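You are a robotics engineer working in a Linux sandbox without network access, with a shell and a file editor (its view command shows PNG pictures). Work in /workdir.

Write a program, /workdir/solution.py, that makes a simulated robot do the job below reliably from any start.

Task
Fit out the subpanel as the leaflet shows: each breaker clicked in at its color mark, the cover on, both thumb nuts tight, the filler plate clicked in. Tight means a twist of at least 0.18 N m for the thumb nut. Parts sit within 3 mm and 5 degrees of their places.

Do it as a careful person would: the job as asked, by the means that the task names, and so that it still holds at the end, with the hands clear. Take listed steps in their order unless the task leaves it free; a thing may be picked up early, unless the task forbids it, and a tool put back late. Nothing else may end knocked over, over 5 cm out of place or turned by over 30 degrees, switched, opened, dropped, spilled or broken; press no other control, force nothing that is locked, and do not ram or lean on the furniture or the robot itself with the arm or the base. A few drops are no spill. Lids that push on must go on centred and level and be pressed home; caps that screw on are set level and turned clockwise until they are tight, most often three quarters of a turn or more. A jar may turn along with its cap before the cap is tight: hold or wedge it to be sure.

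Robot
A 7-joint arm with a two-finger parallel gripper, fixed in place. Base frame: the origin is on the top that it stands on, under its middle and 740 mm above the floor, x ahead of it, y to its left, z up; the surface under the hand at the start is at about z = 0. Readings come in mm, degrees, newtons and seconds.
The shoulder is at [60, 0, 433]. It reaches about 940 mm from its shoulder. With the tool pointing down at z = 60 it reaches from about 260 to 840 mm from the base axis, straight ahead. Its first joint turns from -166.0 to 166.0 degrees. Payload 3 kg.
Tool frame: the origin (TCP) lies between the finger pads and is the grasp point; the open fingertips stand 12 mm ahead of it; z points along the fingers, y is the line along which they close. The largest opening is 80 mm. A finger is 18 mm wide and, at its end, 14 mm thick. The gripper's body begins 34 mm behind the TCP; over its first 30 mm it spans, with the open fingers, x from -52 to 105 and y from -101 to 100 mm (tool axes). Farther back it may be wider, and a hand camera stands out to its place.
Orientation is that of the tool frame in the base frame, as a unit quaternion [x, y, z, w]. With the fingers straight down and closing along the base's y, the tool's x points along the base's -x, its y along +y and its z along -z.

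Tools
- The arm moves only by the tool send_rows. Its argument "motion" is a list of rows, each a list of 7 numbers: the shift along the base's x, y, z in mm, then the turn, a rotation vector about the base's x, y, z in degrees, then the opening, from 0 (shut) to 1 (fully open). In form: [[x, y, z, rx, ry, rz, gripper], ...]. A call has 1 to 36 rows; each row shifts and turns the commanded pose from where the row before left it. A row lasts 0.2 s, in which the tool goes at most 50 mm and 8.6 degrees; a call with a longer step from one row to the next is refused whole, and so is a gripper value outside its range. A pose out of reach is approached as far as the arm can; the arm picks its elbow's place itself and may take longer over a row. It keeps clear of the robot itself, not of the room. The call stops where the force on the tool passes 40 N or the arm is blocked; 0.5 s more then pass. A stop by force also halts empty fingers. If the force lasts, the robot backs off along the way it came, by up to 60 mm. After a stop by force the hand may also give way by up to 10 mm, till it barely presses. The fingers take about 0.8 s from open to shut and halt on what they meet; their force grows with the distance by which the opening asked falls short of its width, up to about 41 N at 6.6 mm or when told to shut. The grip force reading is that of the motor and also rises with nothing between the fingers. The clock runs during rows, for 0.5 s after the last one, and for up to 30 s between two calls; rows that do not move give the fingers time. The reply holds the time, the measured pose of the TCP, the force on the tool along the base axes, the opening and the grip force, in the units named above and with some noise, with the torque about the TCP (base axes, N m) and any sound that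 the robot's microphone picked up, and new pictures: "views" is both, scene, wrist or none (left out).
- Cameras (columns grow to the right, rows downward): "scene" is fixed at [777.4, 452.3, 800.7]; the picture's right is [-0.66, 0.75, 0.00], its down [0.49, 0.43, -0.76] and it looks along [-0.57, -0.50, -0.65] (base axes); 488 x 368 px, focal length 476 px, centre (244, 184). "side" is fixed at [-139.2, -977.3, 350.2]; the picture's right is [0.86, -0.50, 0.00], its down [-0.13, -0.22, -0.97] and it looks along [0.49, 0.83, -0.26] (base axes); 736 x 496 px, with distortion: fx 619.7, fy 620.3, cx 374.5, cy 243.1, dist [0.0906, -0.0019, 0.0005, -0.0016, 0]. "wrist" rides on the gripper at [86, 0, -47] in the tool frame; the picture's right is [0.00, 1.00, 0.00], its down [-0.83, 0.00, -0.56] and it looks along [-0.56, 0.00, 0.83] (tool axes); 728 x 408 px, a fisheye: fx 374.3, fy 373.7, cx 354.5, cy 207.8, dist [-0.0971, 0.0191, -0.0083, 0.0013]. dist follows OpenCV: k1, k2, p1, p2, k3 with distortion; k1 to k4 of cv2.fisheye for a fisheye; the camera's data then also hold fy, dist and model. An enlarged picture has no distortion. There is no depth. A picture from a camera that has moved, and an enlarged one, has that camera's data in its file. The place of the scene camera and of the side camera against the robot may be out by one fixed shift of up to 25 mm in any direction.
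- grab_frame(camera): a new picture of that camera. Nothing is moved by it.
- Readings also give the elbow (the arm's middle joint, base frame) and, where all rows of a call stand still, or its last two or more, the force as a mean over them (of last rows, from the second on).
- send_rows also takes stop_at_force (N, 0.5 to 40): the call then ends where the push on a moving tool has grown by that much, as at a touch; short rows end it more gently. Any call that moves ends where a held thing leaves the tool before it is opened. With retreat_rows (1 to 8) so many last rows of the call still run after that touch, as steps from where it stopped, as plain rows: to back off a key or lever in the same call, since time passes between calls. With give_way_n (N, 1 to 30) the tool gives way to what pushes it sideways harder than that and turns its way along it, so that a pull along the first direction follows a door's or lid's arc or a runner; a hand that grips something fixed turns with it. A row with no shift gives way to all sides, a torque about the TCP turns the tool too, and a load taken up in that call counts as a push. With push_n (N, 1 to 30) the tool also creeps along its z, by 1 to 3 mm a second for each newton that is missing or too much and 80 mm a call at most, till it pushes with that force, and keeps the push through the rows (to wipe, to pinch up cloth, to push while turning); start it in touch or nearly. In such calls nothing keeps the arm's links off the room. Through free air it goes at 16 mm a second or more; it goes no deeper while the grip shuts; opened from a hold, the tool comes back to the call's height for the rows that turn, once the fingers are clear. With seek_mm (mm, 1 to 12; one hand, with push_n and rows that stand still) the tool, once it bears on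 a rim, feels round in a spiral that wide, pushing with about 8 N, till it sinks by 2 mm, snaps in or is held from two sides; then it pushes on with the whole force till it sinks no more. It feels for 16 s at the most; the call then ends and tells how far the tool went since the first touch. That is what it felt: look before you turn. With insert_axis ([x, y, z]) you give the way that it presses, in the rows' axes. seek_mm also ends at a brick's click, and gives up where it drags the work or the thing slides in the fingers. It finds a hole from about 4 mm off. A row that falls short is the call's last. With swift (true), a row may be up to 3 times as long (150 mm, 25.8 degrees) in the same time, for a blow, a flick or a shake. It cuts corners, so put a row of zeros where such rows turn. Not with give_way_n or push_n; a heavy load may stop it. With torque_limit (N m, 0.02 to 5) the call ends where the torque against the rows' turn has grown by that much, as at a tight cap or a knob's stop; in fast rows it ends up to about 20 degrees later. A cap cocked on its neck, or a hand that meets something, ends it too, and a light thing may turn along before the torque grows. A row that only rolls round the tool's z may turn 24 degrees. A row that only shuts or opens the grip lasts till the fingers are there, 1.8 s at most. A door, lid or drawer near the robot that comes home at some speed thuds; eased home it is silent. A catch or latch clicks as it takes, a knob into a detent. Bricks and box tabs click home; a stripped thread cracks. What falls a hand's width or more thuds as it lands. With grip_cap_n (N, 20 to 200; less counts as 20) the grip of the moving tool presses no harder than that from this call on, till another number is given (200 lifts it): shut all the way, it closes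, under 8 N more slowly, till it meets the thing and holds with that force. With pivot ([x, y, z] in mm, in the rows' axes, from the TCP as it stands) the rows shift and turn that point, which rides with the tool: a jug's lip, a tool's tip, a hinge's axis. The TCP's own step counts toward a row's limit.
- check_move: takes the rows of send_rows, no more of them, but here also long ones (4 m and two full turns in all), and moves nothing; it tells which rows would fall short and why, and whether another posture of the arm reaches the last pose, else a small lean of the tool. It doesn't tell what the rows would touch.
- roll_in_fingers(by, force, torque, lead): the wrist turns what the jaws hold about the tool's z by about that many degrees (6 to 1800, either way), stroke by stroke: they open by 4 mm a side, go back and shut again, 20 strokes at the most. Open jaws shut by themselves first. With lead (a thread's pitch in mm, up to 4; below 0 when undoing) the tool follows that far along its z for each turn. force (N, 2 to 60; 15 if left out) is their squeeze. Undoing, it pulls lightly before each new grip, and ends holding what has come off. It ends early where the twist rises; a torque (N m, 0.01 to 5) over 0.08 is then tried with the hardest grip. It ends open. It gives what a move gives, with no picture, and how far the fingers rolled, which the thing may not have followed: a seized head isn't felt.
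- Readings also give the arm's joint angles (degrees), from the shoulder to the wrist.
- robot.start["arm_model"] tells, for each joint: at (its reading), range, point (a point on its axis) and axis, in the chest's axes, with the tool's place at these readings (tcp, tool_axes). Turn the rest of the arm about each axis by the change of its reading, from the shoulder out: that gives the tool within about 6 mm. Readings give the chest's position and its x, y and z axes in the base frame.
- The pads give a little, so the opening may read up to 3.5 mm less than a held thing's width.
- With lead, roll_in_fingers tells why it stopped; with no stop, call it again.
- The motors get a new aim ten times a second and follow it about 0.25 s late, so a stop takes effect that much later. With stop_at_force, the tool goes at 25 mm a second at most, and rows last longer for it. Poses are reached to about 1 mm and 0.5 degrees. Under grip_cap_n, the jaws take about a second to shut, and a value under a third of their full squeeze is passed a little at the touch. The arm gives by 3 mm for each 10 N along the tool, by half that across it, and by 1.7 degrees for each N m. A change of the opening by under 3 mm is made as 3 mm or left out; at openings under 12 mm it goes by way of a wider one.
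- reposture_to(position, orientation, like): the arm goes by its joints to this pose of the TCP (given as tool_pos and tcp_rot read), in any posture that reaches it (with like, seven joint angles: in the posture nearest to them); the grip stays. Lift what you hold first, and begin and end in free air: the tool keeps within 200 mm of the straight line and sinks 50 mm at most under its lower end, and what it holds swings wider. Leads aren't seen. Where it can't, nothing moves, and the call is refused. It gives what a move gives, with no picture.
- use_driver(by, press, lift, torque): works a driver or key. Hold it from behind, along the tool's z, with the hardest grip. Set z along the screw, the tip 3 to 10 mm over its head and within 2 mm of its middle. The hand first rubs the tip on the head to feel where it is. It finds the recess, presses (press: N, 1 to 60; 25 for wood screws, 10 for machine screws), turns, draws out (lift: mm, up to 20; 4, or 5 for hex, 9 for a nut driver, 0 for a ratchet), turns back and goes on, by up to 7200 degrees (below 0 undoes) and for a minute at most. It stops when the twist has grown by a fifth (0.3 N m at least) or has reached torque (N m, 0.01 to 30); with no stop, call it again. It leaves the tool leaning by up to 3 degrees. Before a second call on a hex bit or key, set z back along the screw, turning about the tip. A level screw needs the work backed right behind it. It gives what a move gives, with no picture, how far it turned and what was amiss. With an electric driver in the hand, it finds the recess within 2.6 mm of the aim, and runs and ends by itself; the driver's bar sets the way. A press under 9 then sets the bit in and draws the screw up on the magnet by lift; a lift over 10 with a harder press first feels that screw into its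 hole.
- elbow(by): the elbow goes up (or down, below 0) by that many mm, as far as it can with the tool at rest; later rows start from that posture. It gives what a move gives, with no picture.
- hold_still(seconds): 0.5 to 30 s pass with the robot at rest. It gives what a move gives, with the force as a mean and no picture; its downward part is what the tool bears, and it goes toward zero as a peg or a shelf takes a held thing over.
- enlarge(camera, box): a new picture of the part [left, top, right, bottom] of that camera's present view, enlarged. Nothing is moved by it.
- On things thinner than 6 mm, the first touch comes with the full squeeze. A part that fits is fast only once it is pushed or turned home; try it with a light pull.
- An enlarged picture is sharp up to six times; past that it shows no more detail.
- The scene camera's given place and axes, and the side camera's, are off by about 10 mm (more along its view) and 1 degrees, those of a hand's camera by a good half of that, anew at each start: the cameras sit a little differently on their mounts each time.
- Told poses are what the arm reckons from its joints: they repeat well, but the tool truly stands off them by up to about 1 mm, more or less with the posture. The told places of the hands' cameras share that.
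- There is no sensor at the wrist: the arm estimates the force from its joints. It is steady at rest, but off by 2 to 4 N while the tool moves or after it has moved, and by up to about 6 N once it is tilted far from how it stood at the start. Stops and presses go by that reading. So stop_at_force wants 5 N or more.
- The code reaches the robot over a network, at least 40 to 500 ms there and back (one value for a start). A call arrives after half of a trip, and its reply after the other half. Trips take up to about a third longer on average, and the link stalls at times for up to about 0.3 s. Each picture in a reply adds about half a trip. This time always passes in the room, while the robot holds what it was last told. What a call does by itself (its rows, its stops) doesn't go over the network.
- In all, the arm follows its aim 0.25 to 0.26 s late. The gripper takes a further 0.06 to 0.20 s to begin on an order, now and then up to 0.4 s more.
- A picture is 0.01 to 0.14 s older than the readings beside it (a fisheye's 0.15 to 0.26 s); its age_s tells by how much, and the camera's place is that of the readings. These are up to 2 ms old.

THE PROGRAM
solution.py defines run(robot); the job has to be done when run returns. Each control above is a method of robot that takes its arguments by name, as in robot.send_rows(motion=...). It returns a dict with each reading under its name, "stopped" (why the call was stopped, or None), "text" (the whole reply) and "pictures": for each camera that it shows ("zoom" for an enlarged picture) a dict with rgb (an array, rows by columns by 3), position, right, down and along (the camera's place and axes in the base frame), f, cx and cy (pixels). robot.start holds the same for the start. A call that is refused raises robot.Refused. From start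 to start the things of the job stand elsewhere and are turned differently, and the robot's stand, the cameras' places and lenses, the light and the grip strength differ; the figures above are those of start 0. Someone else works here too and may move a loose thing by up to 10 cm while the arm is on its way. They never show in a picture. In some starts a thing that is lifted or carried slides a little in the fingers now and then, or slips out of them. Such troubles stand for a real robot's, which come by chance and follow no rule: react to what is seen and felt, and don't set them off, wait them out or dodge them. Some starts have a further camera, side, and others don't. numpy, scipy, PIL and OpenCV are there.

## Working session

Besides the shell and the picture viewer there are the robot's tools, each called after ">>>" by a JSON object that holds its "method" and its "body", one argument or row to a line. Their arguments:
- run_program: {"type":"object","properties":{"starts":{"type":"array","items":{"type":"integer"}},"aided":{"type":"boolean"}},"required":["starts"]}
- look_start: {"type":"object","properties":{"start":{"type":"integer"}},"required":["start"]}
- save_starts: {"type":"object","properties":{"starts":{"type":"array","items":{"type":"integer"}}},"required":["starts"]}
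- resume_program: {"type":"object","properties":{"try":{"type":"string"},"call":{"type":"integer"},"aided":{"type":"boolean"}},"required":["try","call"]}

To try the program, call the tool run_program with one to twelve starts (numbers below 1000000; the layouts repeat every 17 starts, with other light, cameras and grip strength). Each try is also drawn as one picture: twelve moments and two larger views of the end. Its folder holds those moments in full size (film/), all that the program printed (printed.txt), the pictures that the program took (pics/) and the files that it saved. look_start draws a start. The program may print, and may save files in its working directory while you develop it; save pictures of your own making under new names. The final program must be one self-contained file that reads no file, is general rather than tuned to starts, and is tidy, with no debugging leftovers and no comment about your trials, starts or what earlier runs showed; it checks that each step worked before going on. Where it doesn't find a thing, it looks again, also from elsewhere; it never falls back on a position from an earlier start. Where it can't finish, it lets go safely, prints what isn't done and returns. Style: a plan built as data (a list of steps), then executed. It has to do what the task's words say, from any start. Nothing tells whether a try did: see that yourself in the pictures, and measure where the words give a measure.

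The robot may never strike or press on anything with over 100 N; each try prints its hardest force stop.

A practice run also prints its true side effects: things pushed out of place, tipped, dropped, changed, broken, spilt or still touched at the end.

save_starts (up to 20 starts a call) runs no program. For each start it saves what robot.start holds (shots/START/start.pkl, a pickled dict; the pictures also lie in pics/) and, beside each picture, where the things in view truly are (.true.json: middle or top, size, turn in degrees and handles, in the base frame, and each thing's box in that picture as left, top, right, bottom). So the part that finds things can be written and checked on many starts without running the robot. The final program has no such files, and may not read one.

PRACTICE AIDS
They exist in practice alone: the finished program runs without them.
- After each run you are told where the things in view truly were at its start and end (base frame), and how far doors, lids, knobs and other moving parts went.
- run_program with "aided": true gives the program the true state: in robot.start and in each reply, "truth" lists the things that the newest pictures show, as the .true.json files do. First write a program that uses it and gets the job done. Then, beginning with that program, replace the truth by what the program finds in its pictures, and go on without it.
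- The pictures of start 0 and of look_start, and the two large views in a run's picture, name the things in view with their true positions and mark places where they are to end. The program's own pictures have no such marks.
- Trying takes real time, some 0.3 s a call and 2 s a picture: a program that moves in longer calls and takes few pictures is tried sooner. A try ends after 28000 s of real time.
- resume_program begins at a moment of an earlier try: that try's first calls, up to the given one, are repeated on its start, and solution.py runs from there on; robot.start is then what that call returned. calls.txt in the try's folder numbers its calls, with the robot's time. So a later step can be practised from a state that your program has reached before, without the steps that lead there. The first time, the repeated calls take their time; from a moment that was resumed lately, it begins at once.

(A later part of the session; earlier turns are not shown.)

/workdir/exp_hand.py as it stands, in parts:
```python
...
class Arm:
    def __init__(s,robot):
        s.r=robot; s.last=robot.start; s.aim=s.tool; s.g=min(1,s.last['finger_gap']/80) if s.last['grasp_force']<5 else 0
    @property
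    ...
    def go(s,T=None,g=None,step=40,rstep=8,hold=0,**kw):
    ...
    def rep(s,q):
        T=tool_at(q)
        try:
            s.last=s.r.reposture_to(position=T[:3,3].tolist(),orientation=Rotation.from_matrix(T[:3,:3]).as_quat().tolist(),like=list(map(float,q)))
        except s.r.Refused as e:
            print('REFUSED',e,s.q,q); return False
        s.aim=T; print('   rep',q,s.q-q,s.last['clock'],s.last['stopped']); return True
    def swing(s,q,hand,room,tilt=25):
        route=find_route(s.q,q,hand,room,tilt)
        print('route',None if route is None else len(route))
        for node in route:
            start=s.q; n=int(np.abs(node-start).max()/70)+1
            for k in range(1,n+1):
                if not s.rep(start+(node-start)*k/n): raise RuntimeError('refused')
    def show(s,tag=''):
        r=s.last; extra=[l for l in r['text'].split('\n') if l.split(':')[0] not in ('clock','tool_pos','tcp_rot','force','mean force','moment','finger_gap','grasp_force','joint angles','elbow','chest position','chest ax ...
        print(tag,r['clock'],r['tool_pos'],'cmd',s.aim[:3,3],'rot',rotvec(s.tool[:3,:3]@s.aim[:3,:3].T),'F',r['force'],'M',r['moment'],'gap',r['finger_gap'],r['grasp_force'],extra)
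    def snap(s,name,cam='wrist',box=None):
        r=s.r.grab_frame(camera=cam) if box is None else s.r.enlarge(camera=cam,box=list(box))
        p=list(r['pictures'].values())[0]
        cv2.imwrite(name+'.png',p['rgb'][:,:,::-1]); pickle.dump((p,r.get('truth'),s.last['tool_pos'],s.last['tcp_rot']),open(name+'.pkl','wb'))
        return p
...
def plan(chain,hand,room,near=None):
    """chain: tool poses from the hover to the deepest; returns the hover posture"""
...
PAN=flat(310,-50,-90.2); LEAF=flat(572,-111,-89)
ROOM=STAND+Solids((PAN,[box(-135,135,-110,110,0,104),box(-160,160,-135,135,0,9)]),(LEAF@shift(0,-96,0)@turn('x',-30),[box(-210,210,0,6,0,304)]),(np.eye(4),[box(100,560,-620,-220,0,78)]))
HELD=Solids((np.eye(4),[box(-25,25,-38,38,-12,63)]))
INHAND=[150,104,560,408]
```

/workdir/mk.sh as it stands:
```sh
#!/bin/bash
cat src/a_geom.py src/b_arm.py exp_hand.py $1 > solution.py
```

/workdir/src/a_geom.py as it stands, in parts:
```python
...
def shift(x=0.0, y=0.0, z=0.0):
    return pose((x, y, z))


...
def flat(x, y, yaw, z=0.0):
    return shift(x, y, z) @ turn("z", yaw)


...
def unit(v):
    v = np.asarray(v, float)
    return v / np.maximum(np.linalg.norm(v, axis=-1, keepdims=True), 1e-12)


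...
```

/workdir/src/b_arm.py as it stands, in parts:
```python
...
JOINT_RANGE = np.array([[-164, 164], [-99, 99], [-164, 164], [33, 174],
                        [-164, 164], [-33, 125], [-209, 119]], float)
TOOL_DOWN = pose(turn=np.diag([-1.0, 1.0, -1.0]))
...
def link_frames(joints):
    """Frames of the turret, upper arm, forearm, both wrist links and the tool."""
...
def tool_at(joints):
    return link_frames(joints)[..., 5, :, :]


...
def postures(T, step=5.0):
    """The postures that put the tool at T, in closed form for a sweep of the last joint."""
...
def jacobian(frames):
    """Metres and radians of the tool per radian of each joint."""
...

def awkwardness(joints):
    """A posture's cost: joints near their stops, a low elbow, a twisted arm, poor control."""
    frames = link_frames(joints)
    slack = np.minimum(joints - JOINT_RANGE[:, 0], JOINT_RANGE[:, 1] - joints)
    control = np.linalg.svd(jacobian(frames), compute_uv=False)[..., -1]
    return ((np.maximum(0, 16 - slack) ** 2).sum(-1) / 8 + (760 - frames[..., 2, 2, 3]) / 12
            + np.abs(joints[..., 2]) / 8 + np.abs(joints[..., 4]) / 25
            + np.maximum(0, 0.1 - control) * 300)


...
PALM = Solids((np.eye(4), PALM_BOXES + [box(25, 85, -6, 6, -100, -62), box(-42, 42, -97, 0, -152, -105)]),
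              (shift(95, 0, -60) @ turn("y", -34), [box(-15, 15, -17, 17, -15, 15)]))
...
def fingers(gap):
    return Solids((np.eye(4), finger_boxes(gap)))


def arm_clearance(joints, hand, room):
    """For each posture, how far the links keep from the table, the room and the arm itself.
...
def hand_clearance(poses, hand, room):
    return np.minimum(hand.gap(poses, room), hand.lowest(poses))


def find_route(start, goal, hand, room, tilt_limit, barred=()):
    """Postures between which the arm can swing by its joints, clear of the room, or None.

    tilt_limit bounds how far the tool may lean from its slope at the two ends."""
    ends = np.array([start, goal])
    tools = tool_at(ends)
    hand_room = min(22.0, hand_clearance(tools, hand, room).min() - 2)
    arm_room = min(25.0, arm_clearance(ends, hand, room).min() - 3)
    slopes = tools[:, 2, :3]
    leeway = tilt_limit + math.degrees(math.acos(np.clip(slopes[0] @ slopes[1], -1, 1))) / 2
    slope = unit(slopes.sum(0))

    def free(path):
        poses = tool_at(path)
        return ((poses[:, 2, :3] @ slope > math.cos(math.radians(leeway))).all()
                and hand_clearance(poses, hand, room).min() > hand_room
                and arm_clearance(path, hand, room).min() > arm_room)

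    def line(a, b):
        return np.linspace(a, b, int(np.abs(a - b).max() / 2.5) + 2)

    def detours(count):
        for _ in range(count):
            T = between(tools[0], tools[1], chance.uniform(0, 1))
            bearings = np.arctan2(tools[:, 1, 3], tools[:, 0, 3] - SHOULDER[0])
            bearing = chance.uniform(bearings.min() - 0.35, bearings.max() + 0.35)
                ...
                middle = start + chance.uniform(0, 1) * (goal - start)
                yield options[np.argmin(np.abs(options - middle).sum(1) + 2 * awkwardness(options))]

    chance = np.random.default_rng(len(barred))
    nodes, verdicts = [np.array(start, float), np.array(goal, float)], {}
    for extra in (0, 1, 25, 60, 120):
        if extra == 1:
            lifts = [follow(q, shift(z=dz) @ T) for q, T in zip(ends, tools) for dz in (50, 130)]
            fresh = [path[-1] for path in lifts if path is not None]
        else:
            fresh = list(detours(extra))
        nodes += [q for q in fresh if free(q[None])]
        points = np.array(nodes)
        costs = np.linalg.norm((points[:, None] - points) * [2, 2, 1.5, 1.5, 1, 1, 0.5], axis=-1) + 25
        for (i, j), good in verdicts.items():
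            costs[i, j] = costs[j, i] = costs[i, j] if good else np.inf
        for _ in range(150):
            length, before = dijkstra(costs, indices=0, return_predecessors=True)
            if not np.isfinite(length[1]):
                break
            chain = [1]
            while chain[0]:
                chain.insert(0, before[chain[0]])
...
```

```bash
cd /workdir; grep -v "^   rep" runs/010_start0/printed.txt | cut -c1-170; grep "^   rep" runs/010_start0/printed.txt | cut -d']' -f2 | head -70 | paste - - - 
```

```text
route 1
up 8.5 [182.5, -428.5, 203.6] cmd [ 182.5 -428.5  203.6] rot [0. 0. 0.] F [-0.4, -0.5, -0.1] M [0.0, -0.21, 0.28] gap 0.0 0.0 ['heard: thud', 'stopped in row 6: the held 
1 OK dq [189. -22. -47.  13. -37.   3.  13.] dev 313 sink 0 smin end 0.056 path 0.056 dt 6.0 gap 0.0
2 OK dq [-129.   33.   13.  -19. -119.  -55.  -97.] dev 256 sink 0 smin end 0.101 path 0.008 dt 5.0 gap 0.0
3 OK dq [152. -34. -23.  15. 117.  58. 140.] dev 302 sink 0 smin end 0.051 path 0.01 dt 5.1 gap 0.0
4 OK dq [-206.   -7.   89.   10.   32.    1. -232.] dev 198 sink 0 smin end 0.149 path 0.052 dt 6.5 gap 0.0
5 OK dq [  1. -29.  66.   2.  63.  19. 114.] dev 55 sink 0 smin end 0.093 path 0.093 dt 3.5 gap 0.0
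6 OK dq [   5.   50.   20.  -18.  -87.  -13. -127.] dev 38 sink 23 smin end 0.039 path 0.013 dt 3.7 gap 0.0
7 OK dq [  94.  -23. -190.   10.  163.  -54.   43.] dev 276 sink 0 smin end 0.04 path 0.01 dt 6.1 gap 0.0
8 OK dq [ -57.  -11.    7.   -4. -185.   61.  172.] dev 131 sink 4 smin end 0.085 path 0.007 dt 5.0 gap 0.0
9 OK dq [ -23.   40.  144.   -5.   13.  -12. -118.] dev 200 sink 11 smin end 0.051 path 0.051 dt 4.9 gap 0.0
10 OK dq [ 133.   12. -121.  -13.   78.    8.  -70.] dev 81 sink 71 smin end 0.109 path 0.05 dt 4.4 gap 0.0
11 OK dq [-133.  -30.  175.    1.  -29.    5.    1.] dev 60 sink 25 smin end 0.073 path 0.006 dt 5.6 gap 0.0
12 OK dq [-33.  -2.  18.   7.   5. -10. 220.] dev 7 sink 0 smin end 0.083 path 0.069 dt 5.9 gap 0.0
13 OK dq [  10.    6. -172.    6.  -26.    4.   27.] dev 363 sink 0 smin end 0.098 path 0.03 dt 5.7 gap 0.0
14 OK dq [ 175.   -3.  -87.  -11.   -6.    4. -284.] dev 128 sink 0 smin end 0.071 path 0.021 dt 7.4 gap 0.0
15 OK dq [-40.  33.   9.  15.  58.   3. 102.] dev 25 sink 0 smin end 0.086 path 0.048 dt 3.2 gap 0.0
16 OK dq [-68.  14.  20. -14.  14.  13.  -4.] dev 37 sink 0 smin end 0.124 path 0.086 dt 2.7 gap 0.0
17 OK dq [ 91.   7. -22.  19.   4.   3.  34.] dev 57 sink 0 smin end 0.111 path 0.111 dt 3.3 gap 0.0
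18 OK dq [-104.  -34.   26.  -13.  -38.  -22.  140.] dev 49 sink 13 smin end 0.032 path 0.032 dt 4.1 gap 0.0
19 OK dq [  19.    1.   28.   -0. -179.  -51.  -25.] dev 170 sink 2 smin end 0.057 path 0.013 dt 4.9 gap 0.0
20 OK dq [  18.  -17.   15.   18.  141.   38. -184.] dev 59 sink 0 smin end 0.06 path 0.004 dt 5.2 gap 0.0
21 OK dq [-87. -10.  45.   4.  20.   8. 104.] dev 28 sink 0 smin end 0.139 path 0.061 dt 3.3 gap 0.0
22 OK dq [ 121.   26. -136.  -17.   10.    9. -169.] dev 51 sink 42 smin end 0.089 path 0.007 dt 4.7 gap 0.0
23 OK dq [ 41.   8.  83. -16.  10.  -3. 286.] dev 244 sink 0 smin end 0.119 path 0.048 dt 7.5 gap 0.0
24 OK dq [-21.  -4. -84.  23.  -2.  -1.  15.] dev 186 sink 0 smin end 0.087 path 0.053 dt 3.2 gap 0.0
25 OK dq [  30.  -21.   38.   -2.  -43.   -8. -274.] dev 71 sink 9 smin end 0.018 path 0.005 dt 7.2 gap 0.0
26 OK dq [ 39.  36. -36.   8.  60.  18. -25.] dev 44 sink 15 smin end 0.107 path 0.003 dt 2.2 gap 0.0
27 OK dq [-35.   9.  16.  -2.  15.   7. 241.] dev 7 sink 0 smin end 0.1 path 0.1 dt 6.4 gap 0.0
28 OK dq [  37.  -46.  -19.  -12.  -69.  -25. -224.] dev 21 sink 0 smin end 0.049 path 0.049 dt 6.0 gap 0.0
29 OK dq [-234.    0.  205.   -5.   21.    7.   97.] dev 55 sink 0 smin end 0.016 path 0.016 dt 7.4 gap 0.0
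30 OK dq [ -6. -12.  50.  -5.  17.  -4. -22.] dev 40 sink 0 smin end 0.1 path 0.012 dt 2.2 gap 0.0
31 OK dq [  76.   -1.  -47.   16. -164.  -53.  127.] dev 137 sink 0 smin end 0.052 path 0.007 dt 4.6 gap 0.0
32 OK dq [ 16.  49.   1. -14.  88.  70.  -2.] dev 29 sink 1 smin end 0.098 path 0.016 dt 2.9 gap 0.0
33 OK dq [-69. -46. -34.  18.  75. -12.  31.] dev 153 sink 42 smin end 0.096 path 0.038 dt 2.8 gap 0.0
34 OK dq [  61.    5. -118.   -5.  -52.   -2.  -77.] dev 59 sink 0 smin end 0.059 path 0.059 dt 4.1 gap 0.0
35 OK dq [-21.  -5. 142.   1.  59.   1. -49.] dev 184 sink 0 smin end 0.06 path 0.059 dt 4.7 gap 0.0
36 OK dq [-98.  40.  -5. -21. -74.  10. -17.] dev 130 sink 0 smin end 0.102 path 0.034 dt 3.5 gap 0.0
37 OK dq [ 74. -11.  39.  25.   2. -14. 187.] dev 212 sink 0 smin end 0.051 path 0.051 dt 5.1 gap 0.0
38 OK dq [ 161.    2. -170.  -17.   70.    6. -146.] dev 93 sink 81 smin end 0.067 path 0.038 dt 5.5 gap 0.0
39 OK dq [-166.  -38.  148.   12.   22.    3. -133.] dev 62 sink 13 smin end 0.067 path 0.067 dt 5.4 gap 0.0
40 OK dq [ 190.   39. -140.  -16.  -10.    0.   21.] dev 75 sink 17 smin end 0.088 path 0.06 dt 6.0 gap 0.0
41 OK dq [-169.    0.  114.    5.  -65.   -1.  162.] dev 60 sink 60 smin end 0.065 path 0.065 dt 5.5 gap 0.0
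42 OK dq [-60.   8.  45.  12. -11.   7.  87.] dev 9 sink 0 smin end 0.081 path 0.056 dt 2.8 gap 0.0
43 OK dq [15. -7.  6. -0. 11. -4. -1.] dev 5 sink 0 smin end 0.073 path 0.073 dt 1.3 gap 0.0
44 OK dq [-43.   9.  30.   9.   6.   5. -82.] dev 2 sink 0 smin end 0.121 path 0.073 dt 2.6 gap 0.0
45 OK dq [   4.  -18.  -75.  -19.   12.  -11. -193.] dev 77 sink 8 smin end 0.051 path 0.044 dt 5.3 gap 0.0
46 OK dq [44.  2. 52. 10. -5. -0. 90.] dev 135 sink 0 smin end 0.055 path 0.032 dt 3.0 gap 0.0
47 OK dq [ 16.  33. -34. -21. -37.  23. -92.] dev 46 sink 0 smin end 0.149 path 0.054 dt 2.9 gap 0.0
48 OK dq [ -28. -119.   13.    8.  145.   33.  186.] dev 62 sink 0 smin end 0.2 path 0.031 dt 5.2 gap 0.0
49 OK dq [ -1.  45.  -5.   8. -30. -39. -16.] dev 13 sink 0 smin end 0.084 path 0.084 dt 2.1 gap 0.0
50 OK dq [  96.   32. -153.   -4.  -28.  -11. -138.] dev 82 sink 5 smin end 0.031 path 0.031 dt 5.1 gap 0.0
51 OK dq [  1.   3.  -0.   4.  10.  -4. -38.] dev 1 sink 0 smin end 0.032 path 0.032 dt 1.6 gap 0.0
52 OK dq [-151.  -29.  191.  -14.   13.   10.   31.] dev 120 sink 2 smin end 0.091 path 0.031 dt 6.1 gap 0.0
53 OK dq [120.   5. -89.  25. -19.  -4. 236.] dev 42 sink 0 smin end 0.125 path 0.063 dt 6.3 gap 0.0
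54 OK dq [ 173.  -25. -127.  -13.  -88.   18.  -80.] dev 142 sink 0 smin end 0.11 path 0.108 dt 5.7 gap 0.0
55 OK dq [-161.   22.  168.   10.  109.  -17. -214.] dev 167 sink 0 smin end 0.064 path 0.064 dt 5.7 gap 0.0
56 OK dq [-79. -22. -16.   8.   9.  17. 152.] dev 106 sink 0 smin end 0.105 path 0.064 dt 4.4 gap 0.0
57 OK dq [ 195.   60.  -99.  -37. -194.  -73.   31.] dev 317 sink 1 smin end 0.121 path 0.001 dt 6.2 gap 0.0
58 OK dq [-166.   -1.  158.   30.  104.   62.   -5.] dev 35 sink 57 smin end 0.079 path 0.025 dt 5.5 gap 0.0
59 OK dq [118. -29. -87. -10.  51.  -1. -46.] dev 65 sink 52 smin end 0.154 path 0.035 dt 4.1 gap 0.0
60 OK dq [-196.   17.   51.    0.  148.  -53.  170.] dev 349 sink 5 smin end 0.04 path 0.008 dt 7.7 gap 0.0
61 OK dq [ 253.  -30. -110.   14. -183.   52. -236.] dev 347 sink 5 smin end 0.116 path 0.002 dt 10.1 gap 0.0
62 OK dq [-272.   28.  140.  -17.    9.    2.   12.] dev 215 sink 36 smin end 0.041 path 0.013 dt 8.4 gap 0.0
63 OK dq [  4.   4. -27.   1. -11.  -5.  91.] dev 9 sink 0 smin end 0.048 path 0.039 dt 2.8 gap 0.0
64 OK dq [ 251.  -53. -130.   18.  -22.   19. -103.] dev 213 sink 14 smin end 0.104 path 0.046 dt 7.9 gap 0.0
65 OK dq [   9.   54.   11.  -24. -103.  -68.  251.] dev 113 sink 0 smin end 0.08 path 0.003 dt 6.6 gap 0.0
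66 OK dq [-101.   12.  117.   -3.  101.   58.  -27.] dev 68 sink 63 smin end 0.098 path 0.034 dt 4.0 gap 0.0
67 OK dq [ -27.  -22.  -24.    9.   40.   -9. -248.] dev 42 sink 10 smin end 0.077 path 0.073 dt 6.6 gap 0.0
68 OK dq [  13.  -16.   33.    8. -142.  -46.   84.] dev 160 sink 0 smin end 0.035 path 0.019 dt 4.1 gap 0.0
69 OK dq [-152.   50.    7.  -14.   90.   68. -120.] dev 332 sink 5 smin end 0.116 path 0.013 dt 5.3 gap 0.0
70 OK dq [102. -54.  -1.   4.  89. -13. 275.] dev 99 sink 1 smin end 0.054 path 0.013 dt 7.3 gap 0.0
 [-0.8 -0.1  0.7 -0.1 -0.3  0.1  0.2	 [-3.5  1.7  4.4  0.1  4.  -0.5 -2.7	 [-0.5 -0.2  0.3  0.   0.1  0.  -0.1
 [-4.8  2.5  5.8  0.4  4.9 -0.9 -3.1	 [ 2.2  0.2 -2.6  0.1 -1.5 -0.4  0.9	 [ 1.1  4.  -1.6  0.3 -3.  -3.8  1.9
 [ 1.5  1.3 -1.7 -0.2 -2.8  0.6  1.9	 [-1.7 -2.9  3.4  1.5 -7.  -1.4  8.4	 [-0.9  2.2  1.4  0.3  2.5 -1.6 -1.9
 [ 1.1 -0.8 -0.7  0.2  0.8 -0.5 -0.3	 [-4.5 -2.7  4.1  0.5 -5.  -2.1  3.6	 [ 2.6 -0.6 -2.4 -0.   0.9 -0.1 -0.4
 [ 5.6 -1.  -5.  -0.1  3.4  0.2 -2.3	 [-2.8  0.1  3.   0.1  0.5 -0.2 -0.5	 [-7.  -1.8  6.5 -0.2 -3.6  0.5  2.6
 [-0.4  0.6  0.6 -0.   1.1  0.1 -0.5	 [-0.2 -2.6  0.1  0.3 -2.6 -1.9  1.3	 [-0.3  0.6  0.6 -0.   0.5  0.3  0. 
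 [ 0.1  0.1 -0.1  0.   0.2 -0.  -0.3	 [ 1.   0.  -1.4  0.2  0.9 -0.  -1.1	 [-0.8  0.1  0.7  0.1 -0.6 -0.3  0.6
 [-2.   0.2  2.5 -0.1  1.9  0.  -1.3	 [-2.9  0.6  3.1 -0.1  1.5  0.3 -0.8	 [ 0.3  0.1 -0.3 -0.   0.1  0.3  0.1
 [-1.6  0.4  1.8 -0.1  1.4  0.2 -1.1	 [ 0.9  0.2 -0.9 -0.  -0.  -0.4  0. 	 [-1.1  0.9  1.4 -0.2  1.5  0.8 -1.1
 [-0.7  1.8  0.9 -0.1  1.4  1.5 -0.8	 [-10.7  -1.5   9.9  -0.3  -4.2   0.5   3. 	 [ 1.8  1.8 -2.4  0.  -3.3 -0.2  2.1
 [ 3.2 -0.9 -2.9 -0.3  2.6  0.7 -1.9	 [ 0.6 -1.6 -1.2  0.7  3.1 -0.7 -3.1	 [-0.1 -1.3  0.2  0.2  1.5 -1.  -1.3
 [ 2.4  0.8 -2.8  0.2 -2.  -0.6  1.6	 [-1.3  0.5  1.5  0.1  1.2 -0.4 -0.8	 [ 2.3  1.6 -2.9  0.3 -3.5 -1.   2.4
 [ 1.1 -1.3 -1.   0.3  2.1 -0.9 -1.6	 [ 0.2  0.3 -0.3  0.  -1.2  0.2  0.8	 [-3.7 -1.7  3.1  0.1 -3.6 -0.6  2.6
 [ 1.6  3.9 -2.5  0.8 -5.4 -2.8  3.8	 [-5.7 -2.4  5.   0.3 -5.1 -1.1  3.5	 [ 1.4 -1.1 -1.1  0.3  2.4 -0.9 -1.8
 [ 0.5  0.7 -0.9 -0.  -1.1  0.2  0.7	 [ 1.5  0.8 -1.7 -0.3 -1.8  0.5  1.5	 [ 3.6  1.3 -4.6 -0.3 -4.1  1.   2.9
 [ 1.  -0.4 -0.8  0.1  0.6 -0.1 -0.3	 [ 3.   1.1 -3.5 -0.3 -2.6  0.6  1.9	 [ 0.6 -1.3 -0.7  0.1  1.2 -1.2 -0.8
 [ 0.1  3.6  0.2 -0.  -1.9 -3.1  0.8	 [ 1.   2.4 -1.4  0.4 -3.4 -1.6  2.5	 [-3.9 -1.3  3.3  0.  -3.3 -0.2  2.5
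 [ 0.9  0.1 -0.8  0.1  0.9  0.  -0.6	 [ 1.1 -0.7 -0.9 -0.2  1.4  0.4 -0.8	 [-0.   0.1  0.1  0.1 -0.1 -0.2  0.1
 [ 0.1  1.9 -0.1  0.3  1.5 -1.8 -1.1	 [ 3.8  2.  -4.7  0.5 -4.8 -1.6  3.2	 [-1.1 -0.4  1.3 -0.2  0.9  0.6 -0.6
 [-0.8 -0.1  0.7 -0.1 -0.4 -0.1  0.4	 [ 1.9  1.4 -2.3 -0.4 -2.2  1.2  1.3	 [-2.3 -0.1  2.4 -0.2  0.6  0.3 -0.2
 [ 3.1 -1.1 -3.9 -0.3  2.9  0.3 -3.6	 [-2.5  0.6  3.1  0.2  3.  -0.7 -2. 	 [ 4.6  2.7 -5.4 -0.4 -5.8  1.   4.1
 [ 2.  -1.3 -1.5  0.1  2.6 -0.6 -1.6	 [-1.6  1.6  1.8  0.2  2.1 -1.4 -1.4	 [ 2.3  0.5 -2.8  0.4  2.3 -0.2 -2.8
 [ 1.8 -1.8 -1.6  0.1  2.9 -1.3 -2. 	 [-2.6  0.2  2.5 -0.  -0.5  0.1  0.7	 [ 0.3 -0.  -0.5  0.1  0.1 -0.1 -0.5
 [-0.   0.3  0.1  0.  -0.2  0.4  0.1		
```

```bash
cd /workdir && python3 - <<'E'
s=open('exp_hand.py').read()
s=s.replace("        try:\n            s.last=s.r.reposture_to","        t0=time.time()\n        try:\n            s.last=s.r.reposture_to").replace("print('REFUSED',e,s.q,q)","print('REFUSED',e,s.q,q,round(time.time()-t0,1))").replace("s.last['clock'],s.last['stopped']); return True","s.last['clock'],s.last['stopped'],'real',round(time.time()-t0,1)); return True")
open('exp_hand.py','w').write(s)
E
cat > e2.py <<'E'
def smin(q): return np.linalg.svd(jacobian(link_frames(q)),compute_uv=False)[...,-1]
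def run(robot):
    a=Arm(robot)
    A,Bq=np.array([-59.1,12.2,-10.3,148.6,65.1,8.6,31.6]),np.array([-79.9,11.5,12.5,150.1,114.,-6.1,67.7])
    a.rep(A); a.rep(Bq)
    B=flat(183,-428.6,-80.4)
    G=B@shift(z=62.5)@TOOL_DOWN
    q,c=plan([shift(z=120)@G,G],PALM+fingers(60),ROOM,a.q); a.swing(q,PALM+fingers(80),ROOM)
    t=time.time(); c0=a.last['clock']
    a.go(shift(z=30)@G,g=.75); a.go(G,step=10,hold=2); a.go(g=0); a.go(shift(z=150)@G,step=25,hold=2); a.show('up'); print('real',time.time()-t,'sim',a.last['clock']-c0)
    t=time.time(); a.snap('u',box=INHAND); print('enlarge',time.time()-t); t=time.time(); a.snap('v'); print('grab',time.time()-t)
    a.rep(A); a.rep(Bq)
    rng=np.random.default_rng(0); hand=PALM+fingers(42)+HELD; n=0
    while n<16:
        ang=rng.uniform(-1.6,1.6); r=rng.uniform(200,480)
        T=flat(60+r*math.cos(ang),r*math.sin(ang),rng.uniform(-180,180),rng.uniform(190,260))@TOOL_DOWN
        Q=postures(T)
        if not len(Q): continue
        Q=Q[awkwardness(Q)<45]
        if not len(Q): continue
        q=Q[rng.integers(len(Q))]
        P=np.linspace(a.q,q,40); TT=tool_at(P)
        if hand_clearance(TT,hand,ROOM).min()<20 or arm_clearance(P,hand,ROOM).min()<20 or TT[:,2,2].max()>-.85: continue
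        p=TT[:,:3,3]; d=unit(p[-1]-p[0]); dev=np.linalg.norm((p-p[0])-((p-p[0])@d)[:,None]*d,axis=1).max(); sink=min(p[0,2],p[-1,2])-p[:,2].min()
        if dev>170 or sink>35: continue
        n+=1; t0=a.last['clock']; q0=a.q
        ok=a.rep(q)
        print(n,'OK' if ok else 'NO','dq',(q-q0).round(),'dev',round(dev),'sink',round(sink),'tilt',np.degrees(np.arccos(-TT[:,2,2].max())).round(),'smin end',smin(q).round(3),'path',smin(P).min().round(3),'dt',round(a.last['clock']-t0,1),'gap',a.last['finger_gap'])
    a.snap('end',box=INHAND)
E
./mk.sh e2.py
```

```text
(no output)
```

>>> {"method": "run_program", "body": {
  "starts": [0],
  "aided": true
}}

```text
start 0: the program ran to its end; ended at 63 s after 29 calls; force stops 0; side effects: sp bath is still touched; picture: runs/011_start0/film.png
truly, at the start (base frame, mm): subpanel cover middle [279.0, 275.0, 13.0], turned -91.0 degrees; fifteen-amp breaker middle [137.0, -273.0, 37.0], turned -75.0 degrees; twenty-amp breaker middle [247.0, -337.0, 12.0], turned -93.0 degrees; double breaker middle [411.0, -265.0, 37.0], turned -87.0 degrees; twenty-amp breaker middle [375.0, -375.0, 12.0], turned 164.0 degrees; fifteen-amp breaker middle [493.0, -396.0, 12.0], turned -10.0 degrees; ground fault breaker middle [183.0, -428.0, 37.0], turned -80.0 degrees; thumb nut middle [127.0, -514.0, 8.0], turned 18.0 degrees; thumb nut middle [377.0, -587.0, 8.0], turned 95.0 degrees; filler plate middle [233.0, -579.0, 13.0], turned 115.0 degrees
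truly, at the end (base frame, mm): subpanel cover middle [279.0, 275.0, 13.0], turned -91.0 degrees; fifteen-amp breaker middle [137.0, -273.0, 37.0], turned -75.0 degrees; twenty-amp breaker middle [247.0, -337.0, 12.0], turned -93.0 degrees; double breaker middle [411.0, -265.0, 37.0], turned -87.0 degrees; twenty-amp breaker middle [375.0, -375.0, 12.0], turned 164.0 degrees; fifteen-amp breaker middle [493.0, -396.0, 12.0], turned -10.0 degrees; ground fault breaker middle [252.0, -232.0, 196.0], turned -30.0 degrees; thumb nut middle [127.0, -514.0, 8.0], turned 18.0 degrees; thumb nut middle [377.0, -587.0, 8.0], turned 95.0 degrees; filler plate middle [233.0, -579.0, 13.0], turned 115.0 degrees; subpanel leaflet middle [572.0, -111.0, 133.0], turned -89.0 degrees
truly, parts that move: cordless heat gun trigger slides from 0 (shut) to 8 (open) mm: -0 at the start, -0 to -0 on the way, -0 at the end
-153. ] 1.1
6 NO dq [ -4. -21.  57. -11.  46.  10. -65.] dev 67 sink 0 tilt 4.0 smin end 0.073 path 0.017 dt 0.0 gap 41.6
REFUSED it found no way there; nothing moved [-29.7  14.5  65.7 154.4 -35.   23.6 -87.6] [-63.6  -9.6 138.  150.3  16.3  23.4  67. ] 1.1
7 NO dq [-34. -24.  72.  -4.  51.  -0. 155.] dev 62 sink 0 tilt 5.0 smin end 0.083 path 0.019 dt 0.0 gap 41.6
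REFUSED it found no way there; nothing moved [-29.7  14.5  65.7 154.4 -35.   23.6 -87.6] [ 124.2   -7.3 -123.2  144.9  -11.8   31.6 -193. ] 2.0
8 NO dq [ 154.  -22. -189.   -9.   23.    8. -105.] dev 42 sink 19 tilt 13.0 smin end 0.071 path 0.013 dt 0.0 gap 41.6
REFUSED it found no way there; nothing moved [-29.7  14.5  65.7 154.4 -35.   23.6 -87.6] [-147.9   31.8  105.1  166.1  -56.5   37.6 -158. ] 0.4
9 NO dq [-118.   17.   39.   12.  -21.   14.  -70.] dev 58 sink 5 tilt 5.0 smin end 0.088 path 0.052 dt 0.0 gap 41.6
   rep [ 71.  -17.1  17.1 173.3  12.4  23.6  57. ] [-1.3 -0.1  1.6 -0.3  1.2  0.4 -0.8] 37.2 None real 17.7
10 OK dq [101. -32. -49.  19.  47.  -0. 145.] dev 25 sink 13 tilt 8.0 smin end 0.132 path 0.047 dt 4.7 gap 41.6
   rep [-108.5  -14.1  129.9  142.7   22.    30.  -203. ] [ 2.3 -0.9 -2.1 -0.2  2.2  0.2 -1.5] 44.2 None real 30.8
11 OK dq [-178.    3.  111.  -30.    8.    6. -259.] dev 72 sink 0 tilt 7.0 smin end 0.094 path 0.049 dt 7.0 gap 41.6
REFUSED it found no way there; nothing moved [-106.2  -15.   127.8  142.5   24.2   30.2 -204.5] [-19.9  21.7  78.2 158.  127.4 -27.1 -33. ] 1.9
12 NO dq [ 86.  37. -50.  16. 103. -57. 172.] dev 114 sink 0 tilt 31.0 smin end 0.066 path 0.012 dt 0.0 gap 41.6
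   rep [-15.4  62.2  81.7 146.4 -80.2  62.7 -23. ] [ 0.4 -2.9 -0.5  0.1  1.6 -2.7 -0.4] 49.3 None real 21.1
13 OK dq [  91.   77.  -46.    4. -104.   32.  182.] dev 114 sink 0 tilt 3.0 smin end 0.179 path 0.064 dt 5.1 gap 41.6
   rep [ -9.8  10.8  91.5 151.1 -21.4  31.  107. ] [-0.5 -0.4  0.5  0.1  0.8 -0.2 -0.8] 53.2 None real 17.0
14 OK dq [  5. -48.  10.   5.  57. -29. 130.] dev 13 sink 0 tilt 4.0 smin end 0.037 path 0.037 dt 3.9 gap 41.6
   rep [  33.8   -6.   -41.1  170.2  -15.5   14.9 -128. ] [-2.   0.2  2.4 -0.1  0.9  0.2 -0.4] 59.4 None real 23.3
15 OK dq [  44.  -16. -133.   19.    5.  -16. -234.] dev 98 sink 7 tilt 7.0 smin end 0.06 path 0.031 dt 6.2 gap 41.6
   rep [-54.1 -16.    4.9 173.8   3.6  22.2 -23. ] [-2.7 -0.1  3.4 -0.2  1.8  0.4 -1.1] 62.7 None real 12.5
16 OK dq [-86. -10.  44.   4.  18.   7. 105.] dev 28 sink 0 tilt 1.0 smin end 0.139 path 0.063 dt 3.3 gap 41.6
```

```bash
cd /workdir; cat runs/011_start0/printed.txt | cut -c1-220
```

```text
   rep [-59.1  12.2 -10.3 148.6  65.1   8.6  31.6] [-0.5  0.   0.5  0.   0.  -0.1  0.3] 3.2 None real 7.2
   rep [-79.9  11.5  12.5 150.1 114.   -6.1  67.7] [ 1.3 -0.3 -1.2  0.6 -2.1  0.4  2.6] 5.1 None real 4.2
route 1
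   rep [-65.3  12.5  -4.1 148.9  62.6   7.3  33.6] [ 1.  -0.1 -1.1 -0.  -0.5  0.4  0.5] 7.0 None real 5.0
   rep [-52.1  13.7 -19.6 147.2  13.2  20.4  -3.1] [-1.8 -0.1  1.7  0.1 -1.2 -0.5  0.9] 9.0 None real 4.4
up 15.6 [183.0, -428.3, 212.3] cmd [ 183.  -428.6  212.5] rot [-0.   0.2  0.1] F [-1.2, -0.3, -1.7] M [-0.01, -0.35, 0.07] gap 41.6 41.3 []
real 20.11624550819397 sim 6.6
enlarge 2.785489559173584
grab 2.749067783355713
   rep [-59.1  12.2 -10.3 148.6  65.1   8.6  31.6] [ 1.8  0.  -2.  -0.1 -0.7  0.7  0.3] 18.0 None real 9.6
REFUSED it found no way there; nothing moved [-57.3  12.2 -12.3 148.5  64.4   9.3  31.9] [-79.9  11.5  12.5 150.1 114.   -6.1  67.7] 0.8
   rep [ -51.5  -16.9   19.7  167.3   11.6   29.3 -183. ] [ 3.5  0.3 -4.2 -0.1 -2.8 -0.1  2.1] 24.0 None real 23.6
1 OK dq [   6.  -29.   32.   19.  -53.   20. -215.] dev 54 sink 0 tilt 17.0 smin end 0.149 path 0.071 dt 6.0 gap 41.6
   rep [-48.6 -45.3  83.1 169.3  73.1  47.5 -68. ] [ 0.7  3.9 -1.5  0.2 -2.8 -3.5  1.3] 27.5 None real 14.9
2 OK dq [ -1. -29.  68.   2.  64.  18. 113.] dev 56 sink 0 tilt 2.0 smin end 0.093 path 0.093 dt 3.5 gap 41.6
REFUSED it found no way there; nothing moved [-47.9 -41.4  81.6 169.5  70.3  44.  -66.7] [ -42.9    8.8  101.2  152.   -17.    30.8 -193. ] 1.1
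3 NO dq [   5.   50.   20.  -17.  -87.  -13. -126.] dev 38 sink 22 tilt 15.0 smin end 0.039 path 0.013 dt 0.0 gap 41.6
   rep [ -43.2   23.4   61.5  139.6  -37.7   34.8 -113. ] [ 0.7 -0.5 -0.6  0.1  0.6 -0.4  0.1] 31.0 None real 14.3
4 OK dq [   5.   65.  -20.  -30. -108.   -9.  -46.] dev 41 sink 0 tilt 10.0 smin end 0.103 path 0.045 dt 3.5 gap 41.6
   rep [-29.6  14.2  65.5 154.5 -34.5  23.3 -88. ] [-0.1  0.3  0.2 -0.1 -0.5  0.3  0.4] 32.5 None real 7.1
5 OK dq [ 13.  -9.   5.  15.   3. -11.  25.] dev 12 sink 0 tilt 0.0 smin end 0.051 path 0.051 dt 1.5 gap 41.6
REFUSED it found no way there; nothing moved [-29.7  14.5  65.7 154.4 -35.   23.6 -87.6] [ -33.5   -7.   122.8  143.3   10.7   33.4 -153. ] 1.1
6 NO dq [ -4. -21.  57. -11.  46.  10. -65.] dev 67 sink 0 tilt 4.0 smin end 0.073 path 0.017 dt 0.0 gap 41.6
REFUSED it found no way there; nothing moved [-29.7  14.5  65.7 154.4 -35.   23.6 -87.6] [-63.6  -9.6 138.  150.3  16.3  23.4  67. ] 1.1
7 NO dq [-34. -24.  72.  -4.  51.  -0. 155.] dev 62 sink 0 tilt 5.0 smin end 0.083 path 0.019 dt 0.0 gap 41.6
REFUSED it found no way there; nothing moved [-29.7  14.5  65.7 154.4 -35.   23.6 -87.6] [ 124.2   -7.3 -123.2  144.9  -11.8   31.6 -193. ] 2.0
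8 NO dq [ 154.  -22. -189.   -9.   23.    8. -105.] dev 42 sink 19 tilt 13.0 smin end 0.071 path 0.013 dt 0.0 gap 41.6
REFUSED it found no way there; nothing moved [-29.7  14.5  65.7 154.4 -35.   23.6 -87.6] [-147.9   31.8  105.1  166.1  -56.5   37.6 -158. ] 0.4
9 NO dq [-118.   17.   39.   12.  -21.   14.  -70.] dev 58 sink 5 tilt 5.0 smin end 0.088 path 0.052 dt 0.0 gap 41.6
   rep [ 71.  -17.1  17.1 173.3  12.4  23.6  57. ] [-1.3 -0.1  1.6 -0.3  1.2  0.4 -0.8] 37.2 None real 17.7
10 OK dq [101. -32. -49.  19.  47.  -0. 145.] dev 25 sink 13 tilt 8.0 smin end 0.132 path 0.047 dt 4.7 gap 41.6
   rep [-108.5  -14.1  129.9  142.7   22.    30.  -203. ] [ 2.3 -0.9 -2.1 -0.2  2.2  0.2 -1.5] 44.2 None real 30.8
11 OK dq [-178.    3.  111.  -30.    8.    6. -259.] dev 72 sink 0 tilt 7.0 smin end 0.094 path 0.049 dt 7.0 gap 41.6
REFUSED it found no way there; nothing moved [-106.2  -15.   127.8  142.5   24.2   30.2 -204.5] [-19.9  21.7  78.2 158.  127.4 -27.1 -33. ] 1.9
12 NO dq [ 86.  37. -50.  16. 103. -57. 172.] dev 114 sink 0 tilt 31.0 smin end 0.066 path 0.012 dt 0.0 gap 41.6
   rep [-15.4  62.2  81.7 146.4 -80.2  62.7 -23. ] [ 0.4 -2.9 -0.5  0.1  1.6 -2.7 -0.4] 49.3 None real 21.1
13 OK dq [  91.   77.  -46.    4. -104.   32.  182.] dev 114 sink 0 tilt 3.0 smin end 0.179 path 0.064 dt 5.1 gap 41.6
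   rep [ -9.8  10.8  91.5 151.1 -21.4  31.  107. ] [-0.5 -0.4  0.5  0.1  0.8 -0.2 -0.8] 53.2 None real 17.0
14 OK dq [  5. -48.  10.   5.  57. -29. 130.] dev 13 sink 0 tilt 4.0 smin end 0.037 path 0.037 dt 3.9 gap 41.6
   rep [  33.8   -6.   -41.1  170.2  -15.5   14.9 -128. ] [-2.   0.2  2.4 -0.1  0.9  0.2 -0.4] 59.4 None real 23.3
15 OK dq [  44.  -16. -133.   19.    5.  -16. -234.] dev 98 sink 7 tilt 7.0 smin end 0.06 path 0.031 dt 6.2 gap 41.6
   rep [-54.1 -16.    4.9 173.8   3.6  22.2 -23. ] [-2.7 -0.1  3.4 -0.2  1.8  0.4 -1.1] 62.7 None real 12.5
16 OK dq [-86. -10.  44.   4.  18.   7. 105.] dev 28 sink 0 tilt 1.0 smin end 0.139 path 0.063 dt 3.3 gap 41.6
```

```bash
cd /workdir && cat > t2.py <<'E'
exec(open('src/a_geom.py').read()+open('src/b_arm.py').read()+open('exp_hand.py').read())
np.set_printoptions(precision=0)
def smin(q): return np.linalg.svd(jacobian(link_frames(q)),compute_uv=False)[...,-1]
for base in ([-40,14,0,150],[-40,20,0,140],[-40,10,30,155],[-40,10,-30,155]):
    print(base); print('q6\\q5',np.arange(-150,165,15))
    for q6 in range(-30,41,10):
        Q=np.array([[*base,q5,q6,0] for q5 in range(-150,165,15)],float)
        print(f'{q6:4d} ',(smin(Q)*1000).round())
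E
python3 t2.py
```

```text
[-40, 14, 0, 150]
q6\q5 [-150 -135 -120 -105  -90  -75  -60  -45  -30  -15    0   15   30   45   60   75   90  105  120  135  150]
 -30  [148. 113.  89.  74.  67.  67.  74.  87. 104. 122. 131. 122. 104.  87.  74.  67.  67.  74.  89. 113. 148.]
 -20  [100.  72.  52.  38.  32.  35.  44.  58.  77.  96. 105.  96.  77.  58.  44.  35.  32.  38.  52.  72. 100.]
 -10  [63. 42. 25. 12.  3. 12. 25. 40. 59. 78. 89. 78. 59. 40. 25. 12.  3. 12. 25. 42. 63.]
   0  [ 68.  54.  46.  41.  39.  40.  45.  56.  72.  93. 106.  93.  72.  56.  45.  40.  39.  41.  46.  54.  68.]
  10  [103.  90.  81.  76.  74.  75.  80.  91. 110. 140. 164. 140. 110.  91.  80.  75.  74.  76.  81.  90. 103.]
  20  [139. 125. 116. 110. 107. 109. 115. 128. 152. 190. 222. 190. 152. 128. 115. 109. 107. 110. 116. 125. 139.]
  30  [169. 157. 147. 141. 139. 140. 147. 161. 185. 214. 222. 214. 185. 161. 147. 140. 139. 141. 147. 157. 169.]
  40  [194. 183. 175. 169. 167. 168. 175. 187. 205. 219. 222. 219. 205. 187. 175. 168. 167. 169. 175. 183. 194.]
[-40, 20, 0, 140]
q6\q5 [-150 -135 -120 -105  -90  -75  -60  -45  -30  -15    0   15   30   45   60   75   90  105  120  135  150]
 -30  [156. 121.  95.  78.  69.  70.  80.  95. 115. 134. 142. 134. 115.  95.  80.  70.  69.  78.  95. 121. 156.]
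 -20  [114.  83.  58.  41.  32.  36.  50.  69.  90. 111. 121. 111.  90.  69.  50.  36.  32.  41.  58.  83. 114.]
 -10  [ 83.  58.  36.  18.   6.  19.  36.  57.  80. 102. 113. 102.  80.  57.  36.  19.   6.  18.  36.  58.  83.]
   0  [ 86.  68.  55.  47.  44.  48.  58.  74.  96. 120. 133. 120.  96.  74.  58.  48.  44.  47.  55.  68.  86.]
  10  [115. 101.  90.  84.  83.  86.  94. 109. 132. 162. 182. 162. 132. 109.  94.  86.  83.  84.  90. 101. 115.]
  20  [150. 137. 127. 122. 120. 123. 132. 148. 174. 211. 228. 211. 174. 148. 132. 123. 120. 122. 127. 137. 150.]
  30  [183. 171. 163. 158. 156. 160. 169. 185. 211. 226. 226. 226. 211. 185. 169. 160. 156. 158. 163. 171. 183.]
  40  [212. 203. 195. 191. 190. 193. 202. 217. 226. 226. 225. 226. 226. 217. 202. 193. 190. 191. 195. 203. 212.]
[-40, 10, 30, 155]
q6\q5 [-150 -135 -120 -105  -90  -75  -60  -45  -30  -15    0   15   30   45   60   75   90  105  120  135  150]
 -30  [131. 117.  93.  75.  66.  63.  65.  70.  77.  86.  96. 103. 102.  90.  76.  67.  64.  67.  74.  84.  96.]
 -20  [91. 73. 52. 38. 32. 33. 38. 45. 53. 62. 71. 76. 72. 58. 44. 34. 32. 36. 43. 54. 65.]
 -10  [54. 39. 23. 11.  2.  9. 17. 26. 35. 43. 51. 56. 51. 38. 23. 11.  2.  9. 18. 28. 37.]
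   0  [65. 59. 50. 41. 35. 31. 30. 32. 38. 46. 55. 64. 67. 60. 49. 41. 36. 33. 32. 34. 39.]
  10  [106. 100.  87.  75.  65.  59.  55.  55.  59.  67.  80.  95. 106. 102.  89.  78.  70.  65.  62.  63.  67.]
  20  [144. 136. 119. 105.  93.  85.  80.  80.  84.  93. 107. 124. 141. 145. 127. 112. 101.  95.  92.  93.  97.]
  30  [172. 161. 143. 128. 116. 108. 103. 102. 105. 114. 127. 143. 159. 173. 157. 140. 129. 122. 119. 120. 124.]
  40  [176. 170. 158. 145. 134. 126. 121. 120. 123. 131. 142. 154. 166. 175. 171. 159. 150. 144. 141. 142. 145.]
[-40, 10, -30, 155]
q6\q5 [-150 -135 -120 -105  -90  -75  -60  -45  -30  -15    0   15   30   45   60   75   90  105  120  135  150]
 -30  [ 96.  84.  74.  67.  64.  67.  76.  90. 102. 103.  96.  86.  77.  70.  65.  63.  66.  75.  93. 117. 131.]
 -20  [65. 54. 43. 36. 32. 34. 44. 58. 72. 76. 71. 62. 53. 45. 38. 33. 32. 38. 52. 73. 91.]
 -10  [37. 28. 18.  9.  2. 11. 23. 38. 51. 56. 51. 43. 35. 26. 17.  9.  2. 11. 23. 39. 54.]
   0  [39. 34. 32. 33. 36. 41. 49. 60. 67. 64. 55. 46. 38. 32. 30. 31. 35. 41. 50. 59. 65.]
  10  [ 67.  63.  62.  65.  70.  78.  89. 102. 106.  95.  80.  67.  59.  55.  55.  59.  65.  75.  87. 100. 106.]
  20  [ 97.  93.  92.  95. 101. 112. 127. 145. 141. 124. 107.  93.  84.  80.  80.  85.  93. 105. 119. 136. 144.]
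  30  [124. 120. 119. 122. 129. 140. 157. 173. 159. 143. 127. 114. 105. 102. 103. 108. 116. 128. 143. 161. 172.]
  40  [145. 142. 141. 144. 150. 159. 171. 175. 166. 154. 142. 131. 123. 120. 121. 126. 134. 145. 158. 170. 176.]
```

```bash
cd /workdir && python3 - <<'E'
s=open('src/b_arm.py').read()
s=s.replace('''def awkwardness(joints):
    """A posture's cost: joints near their stops, a low elbow, a twisted arm, poor control."""
    frames = link_frames(joints)
    slack = np.minimum(joints - JOINT_RANGE[:, 0], JOINT_RANGE[:, 1] - joints)
    control = np.linalg.svd(jacobian(frames), compute_uv=False)[..., -1]
    return ((np.maximum(0, 16 - slack) ** 2).sum(-1) / 8 + (760 - frames[..., 2, 2, 3]) / 12
            + np.abs(joints[..., 2]) / 8 + np.abs(joints[..., 4]) / 25
            + np.maximum(0, 0.1 - control) * 300)
''','''def control(joints):
    """How far a posture is from a singular one."""
    return np.linalg.svd(jacobian(link_frames(joints)), compute_uv=False)[..., -1]


def awkwardness(joints):
    """A posture's cost: joints near their stops, a low elbow, a twisted arm, poor control."""
    slack = np.minimum(joints - JOINT_RANGE[:, 0], JOINT_RANGE[:, 1] - joints)
    elbow = link_frames(joints)[..., 2, 2, 3]
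    return ((np.maximum(0, 16 - slack) ** 2).sum(-1) / 8 + (760 - elbow) / 12
            + np.abs(joints[..., 2]) / 8 + np.abs(joints[..., 4]) / 25
            + np.maximum(0, 0.1 - control(joints)) * 300)
''')
s=s.replace('''def find_route(start, goal, hand, room, tilt_limit, barred=()):
    """Postures between which the arm can swing by its joints, clear of the room, or None.

    tilt_limit bounds how far the tool may lean from its slope at the two ends."""''','''def find_route(start, goal, hand, room, tilt_limit, loaded, barred=()):
    """Postures between which the arm can swing by its joints, clear of the room, or None.

    tilt_limit bounds how far the tool may lean from its slope at the two ends.
    A loaded arm has to stay away from singular postures."""''')
s=s.replace('''    slope = unit(slopes.sum(0))

    def free(path):
        poses = tool_at(path)
        return ((poses[:, 2, :3] @ slope > math.cos(math.radians(leeway))).all()
''','''    slope = unit(slopes.sum(0))
    least_control = min(0.042, 0.93 * control(ends).min()) if loaded else 0.0

    def free(path):
        poses = tool_at(path)
        return ((poses[:, 2, :3] @ slope > math.cos(math.radians(leeway))).all()
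                and control(path).min() > least_control
''')
s=s.replace('''            fresh = [path[-1] for path in lifts if path is not None]
''','''            fresh = [path[-1] for path in lifts if path is not None]
            for share in (0.0, 0.2, 0.5, 0.8, 1.0):
                for bend in (8, 16):
                    for rise in (0, 7):
                        fresh.append(start + share * (goal - start) - [0, rise, 0, rise, 0, 0, 0])
                        fresh[-1][5] = max(fresh[-1][5], bend)
''')
open('src/b_arm.py','w').write(s)
s=open('exp_hand.py').read()
s=s.replace("route=find_route(s.q,q,hand,room,tilt)","route=find_route(s.q,q,hand,room,tilt,s.g==0)").replace("start=s.q; n=int(np.abs(node-start).max()/70)+1","start=s.q; n=1").replace("tilt=25","tilt=35")
open('exp_hand.py','w').write(s)
E
cat > t1.py <<'E'
exec(open('src/a_geom.py').read()+open('src/b_arm.py').read()+open('exp_hand.py').read())
hand=PALM+fingers(42)
for X in (-89,-50,0,63):
  for yaw in (0,180):
    T=PAN@flat(X,-30,yaw,102)@TOOL_DOWN; t=time.time(); q,c=plan([shift(z=85)@T,T],hand,ROOM)
    print(X,yaw,q,round(c),round(float(control(q)),3),round(time.time()-t,3))
    G=flat(183,-428,-80+yaw,200)@TOOL_DOWN
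    q0,_=plan([G,G],hand,ROOM); t=time.time()
    print('    ',q0,find_route(q0,q,hand+HELD,ROOM,35,True),round(time.time()-t,3))
E
python3 t1.py; python3 - <<'E'
import os; print(sorted(f for f in os.listdir('/workdir/runs/005_start0') if f.endswith('pkl')))
E
```

```text
-89 0 [-32.3   9.3  50.3 157.6 156.  -17.9 -49.3] 18 0.046 0.037
     [-77.2   9.7   3.  147.9  -1.3  22.4   7. ] None 1.394
-89 180 [  54.     9.6  -52.2  157.7 -154.8  -18.    68.3] 19 0.045 0.02
     [ -77.2    9.7    3.   147.9   -1.3   22.4 -173. ] None 1.787
-50 0 [-43.4   9.   51.4 158.2 156.3 -17.6 -59.4] 18 0.044 0.028
     [-77.2   9.7   3.  147.9  -1.3  22.4   7. ] None 1.487
-50 180 [  45.     9.2  -53.4  158.3 -155.1  -17.7   58.3] 18 0.043 0.019
     [ -77.2    9.7    3.   147.9   -1.3   22.4 -173. ] None 1.736
0 0 [-52.6   9.2  47.2 157.  157.5 -17.9 -74. ] 18 0.048 0.027
     [-77.2   9.7   3.  147.9  -1.3  22.4   7. ] None 1.472
0 180 [  27.8    9.4  -48.2  157.1 -156.9  -18.    48.1] 18 0.048 0.02
     [ -77.2    9.7    3.   147.9   -1.3   22.4 -173. ] None 1.839
63 0 [   6.1   11.4  -40.   153.1 -157.8  -19.5 -144.3] 18 0.064 0.025
     [-77.2   9.7   3.  147.9  -1.3  22.4   7. ] None 1.431
63 180 [   6.1   11.4  -40.   153.1 -157.8  -19.5   35.7] 18 0.064 0.024
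     [ -77.2    9.7    3.   147.9   -1.3   22.4 -173. ] None 1.749
['covS_0.pkl', 'covS_1.pkl', 'covT_0.pkl', 'covT_1.pkl', 'covT_2.pkl', 'covT_3.pkl', 'covT_4.pkl', 'filA_0.pkl', 'filB_0.pkl', 'filT_0.pkl', 'gfA_0.pkl', 'gfB_0.pkl', 'gfC_0.pkl', 'gfT_0.pkl', 'l20T_0.pkl', 'l20bA_0.pkl', 'l20bT_0.pkl', 'nutA_0.pkl', 'pan0.pkl', 'pan1.pkl', 'pan2.pkl', 'pan3.pkl', 'pan4.pkl', 'panB_0.pkl', 'panB_1.pkl', 'panF_0.pkl', 'panF_1.pkl', 'panS_0.pkl', 'panS_1.pkl', 'panT_0.pkl', 'panT_1.pkl', 'panT_2.pkl', 'panT_3.pkl', 'panT_4.pkl']
```

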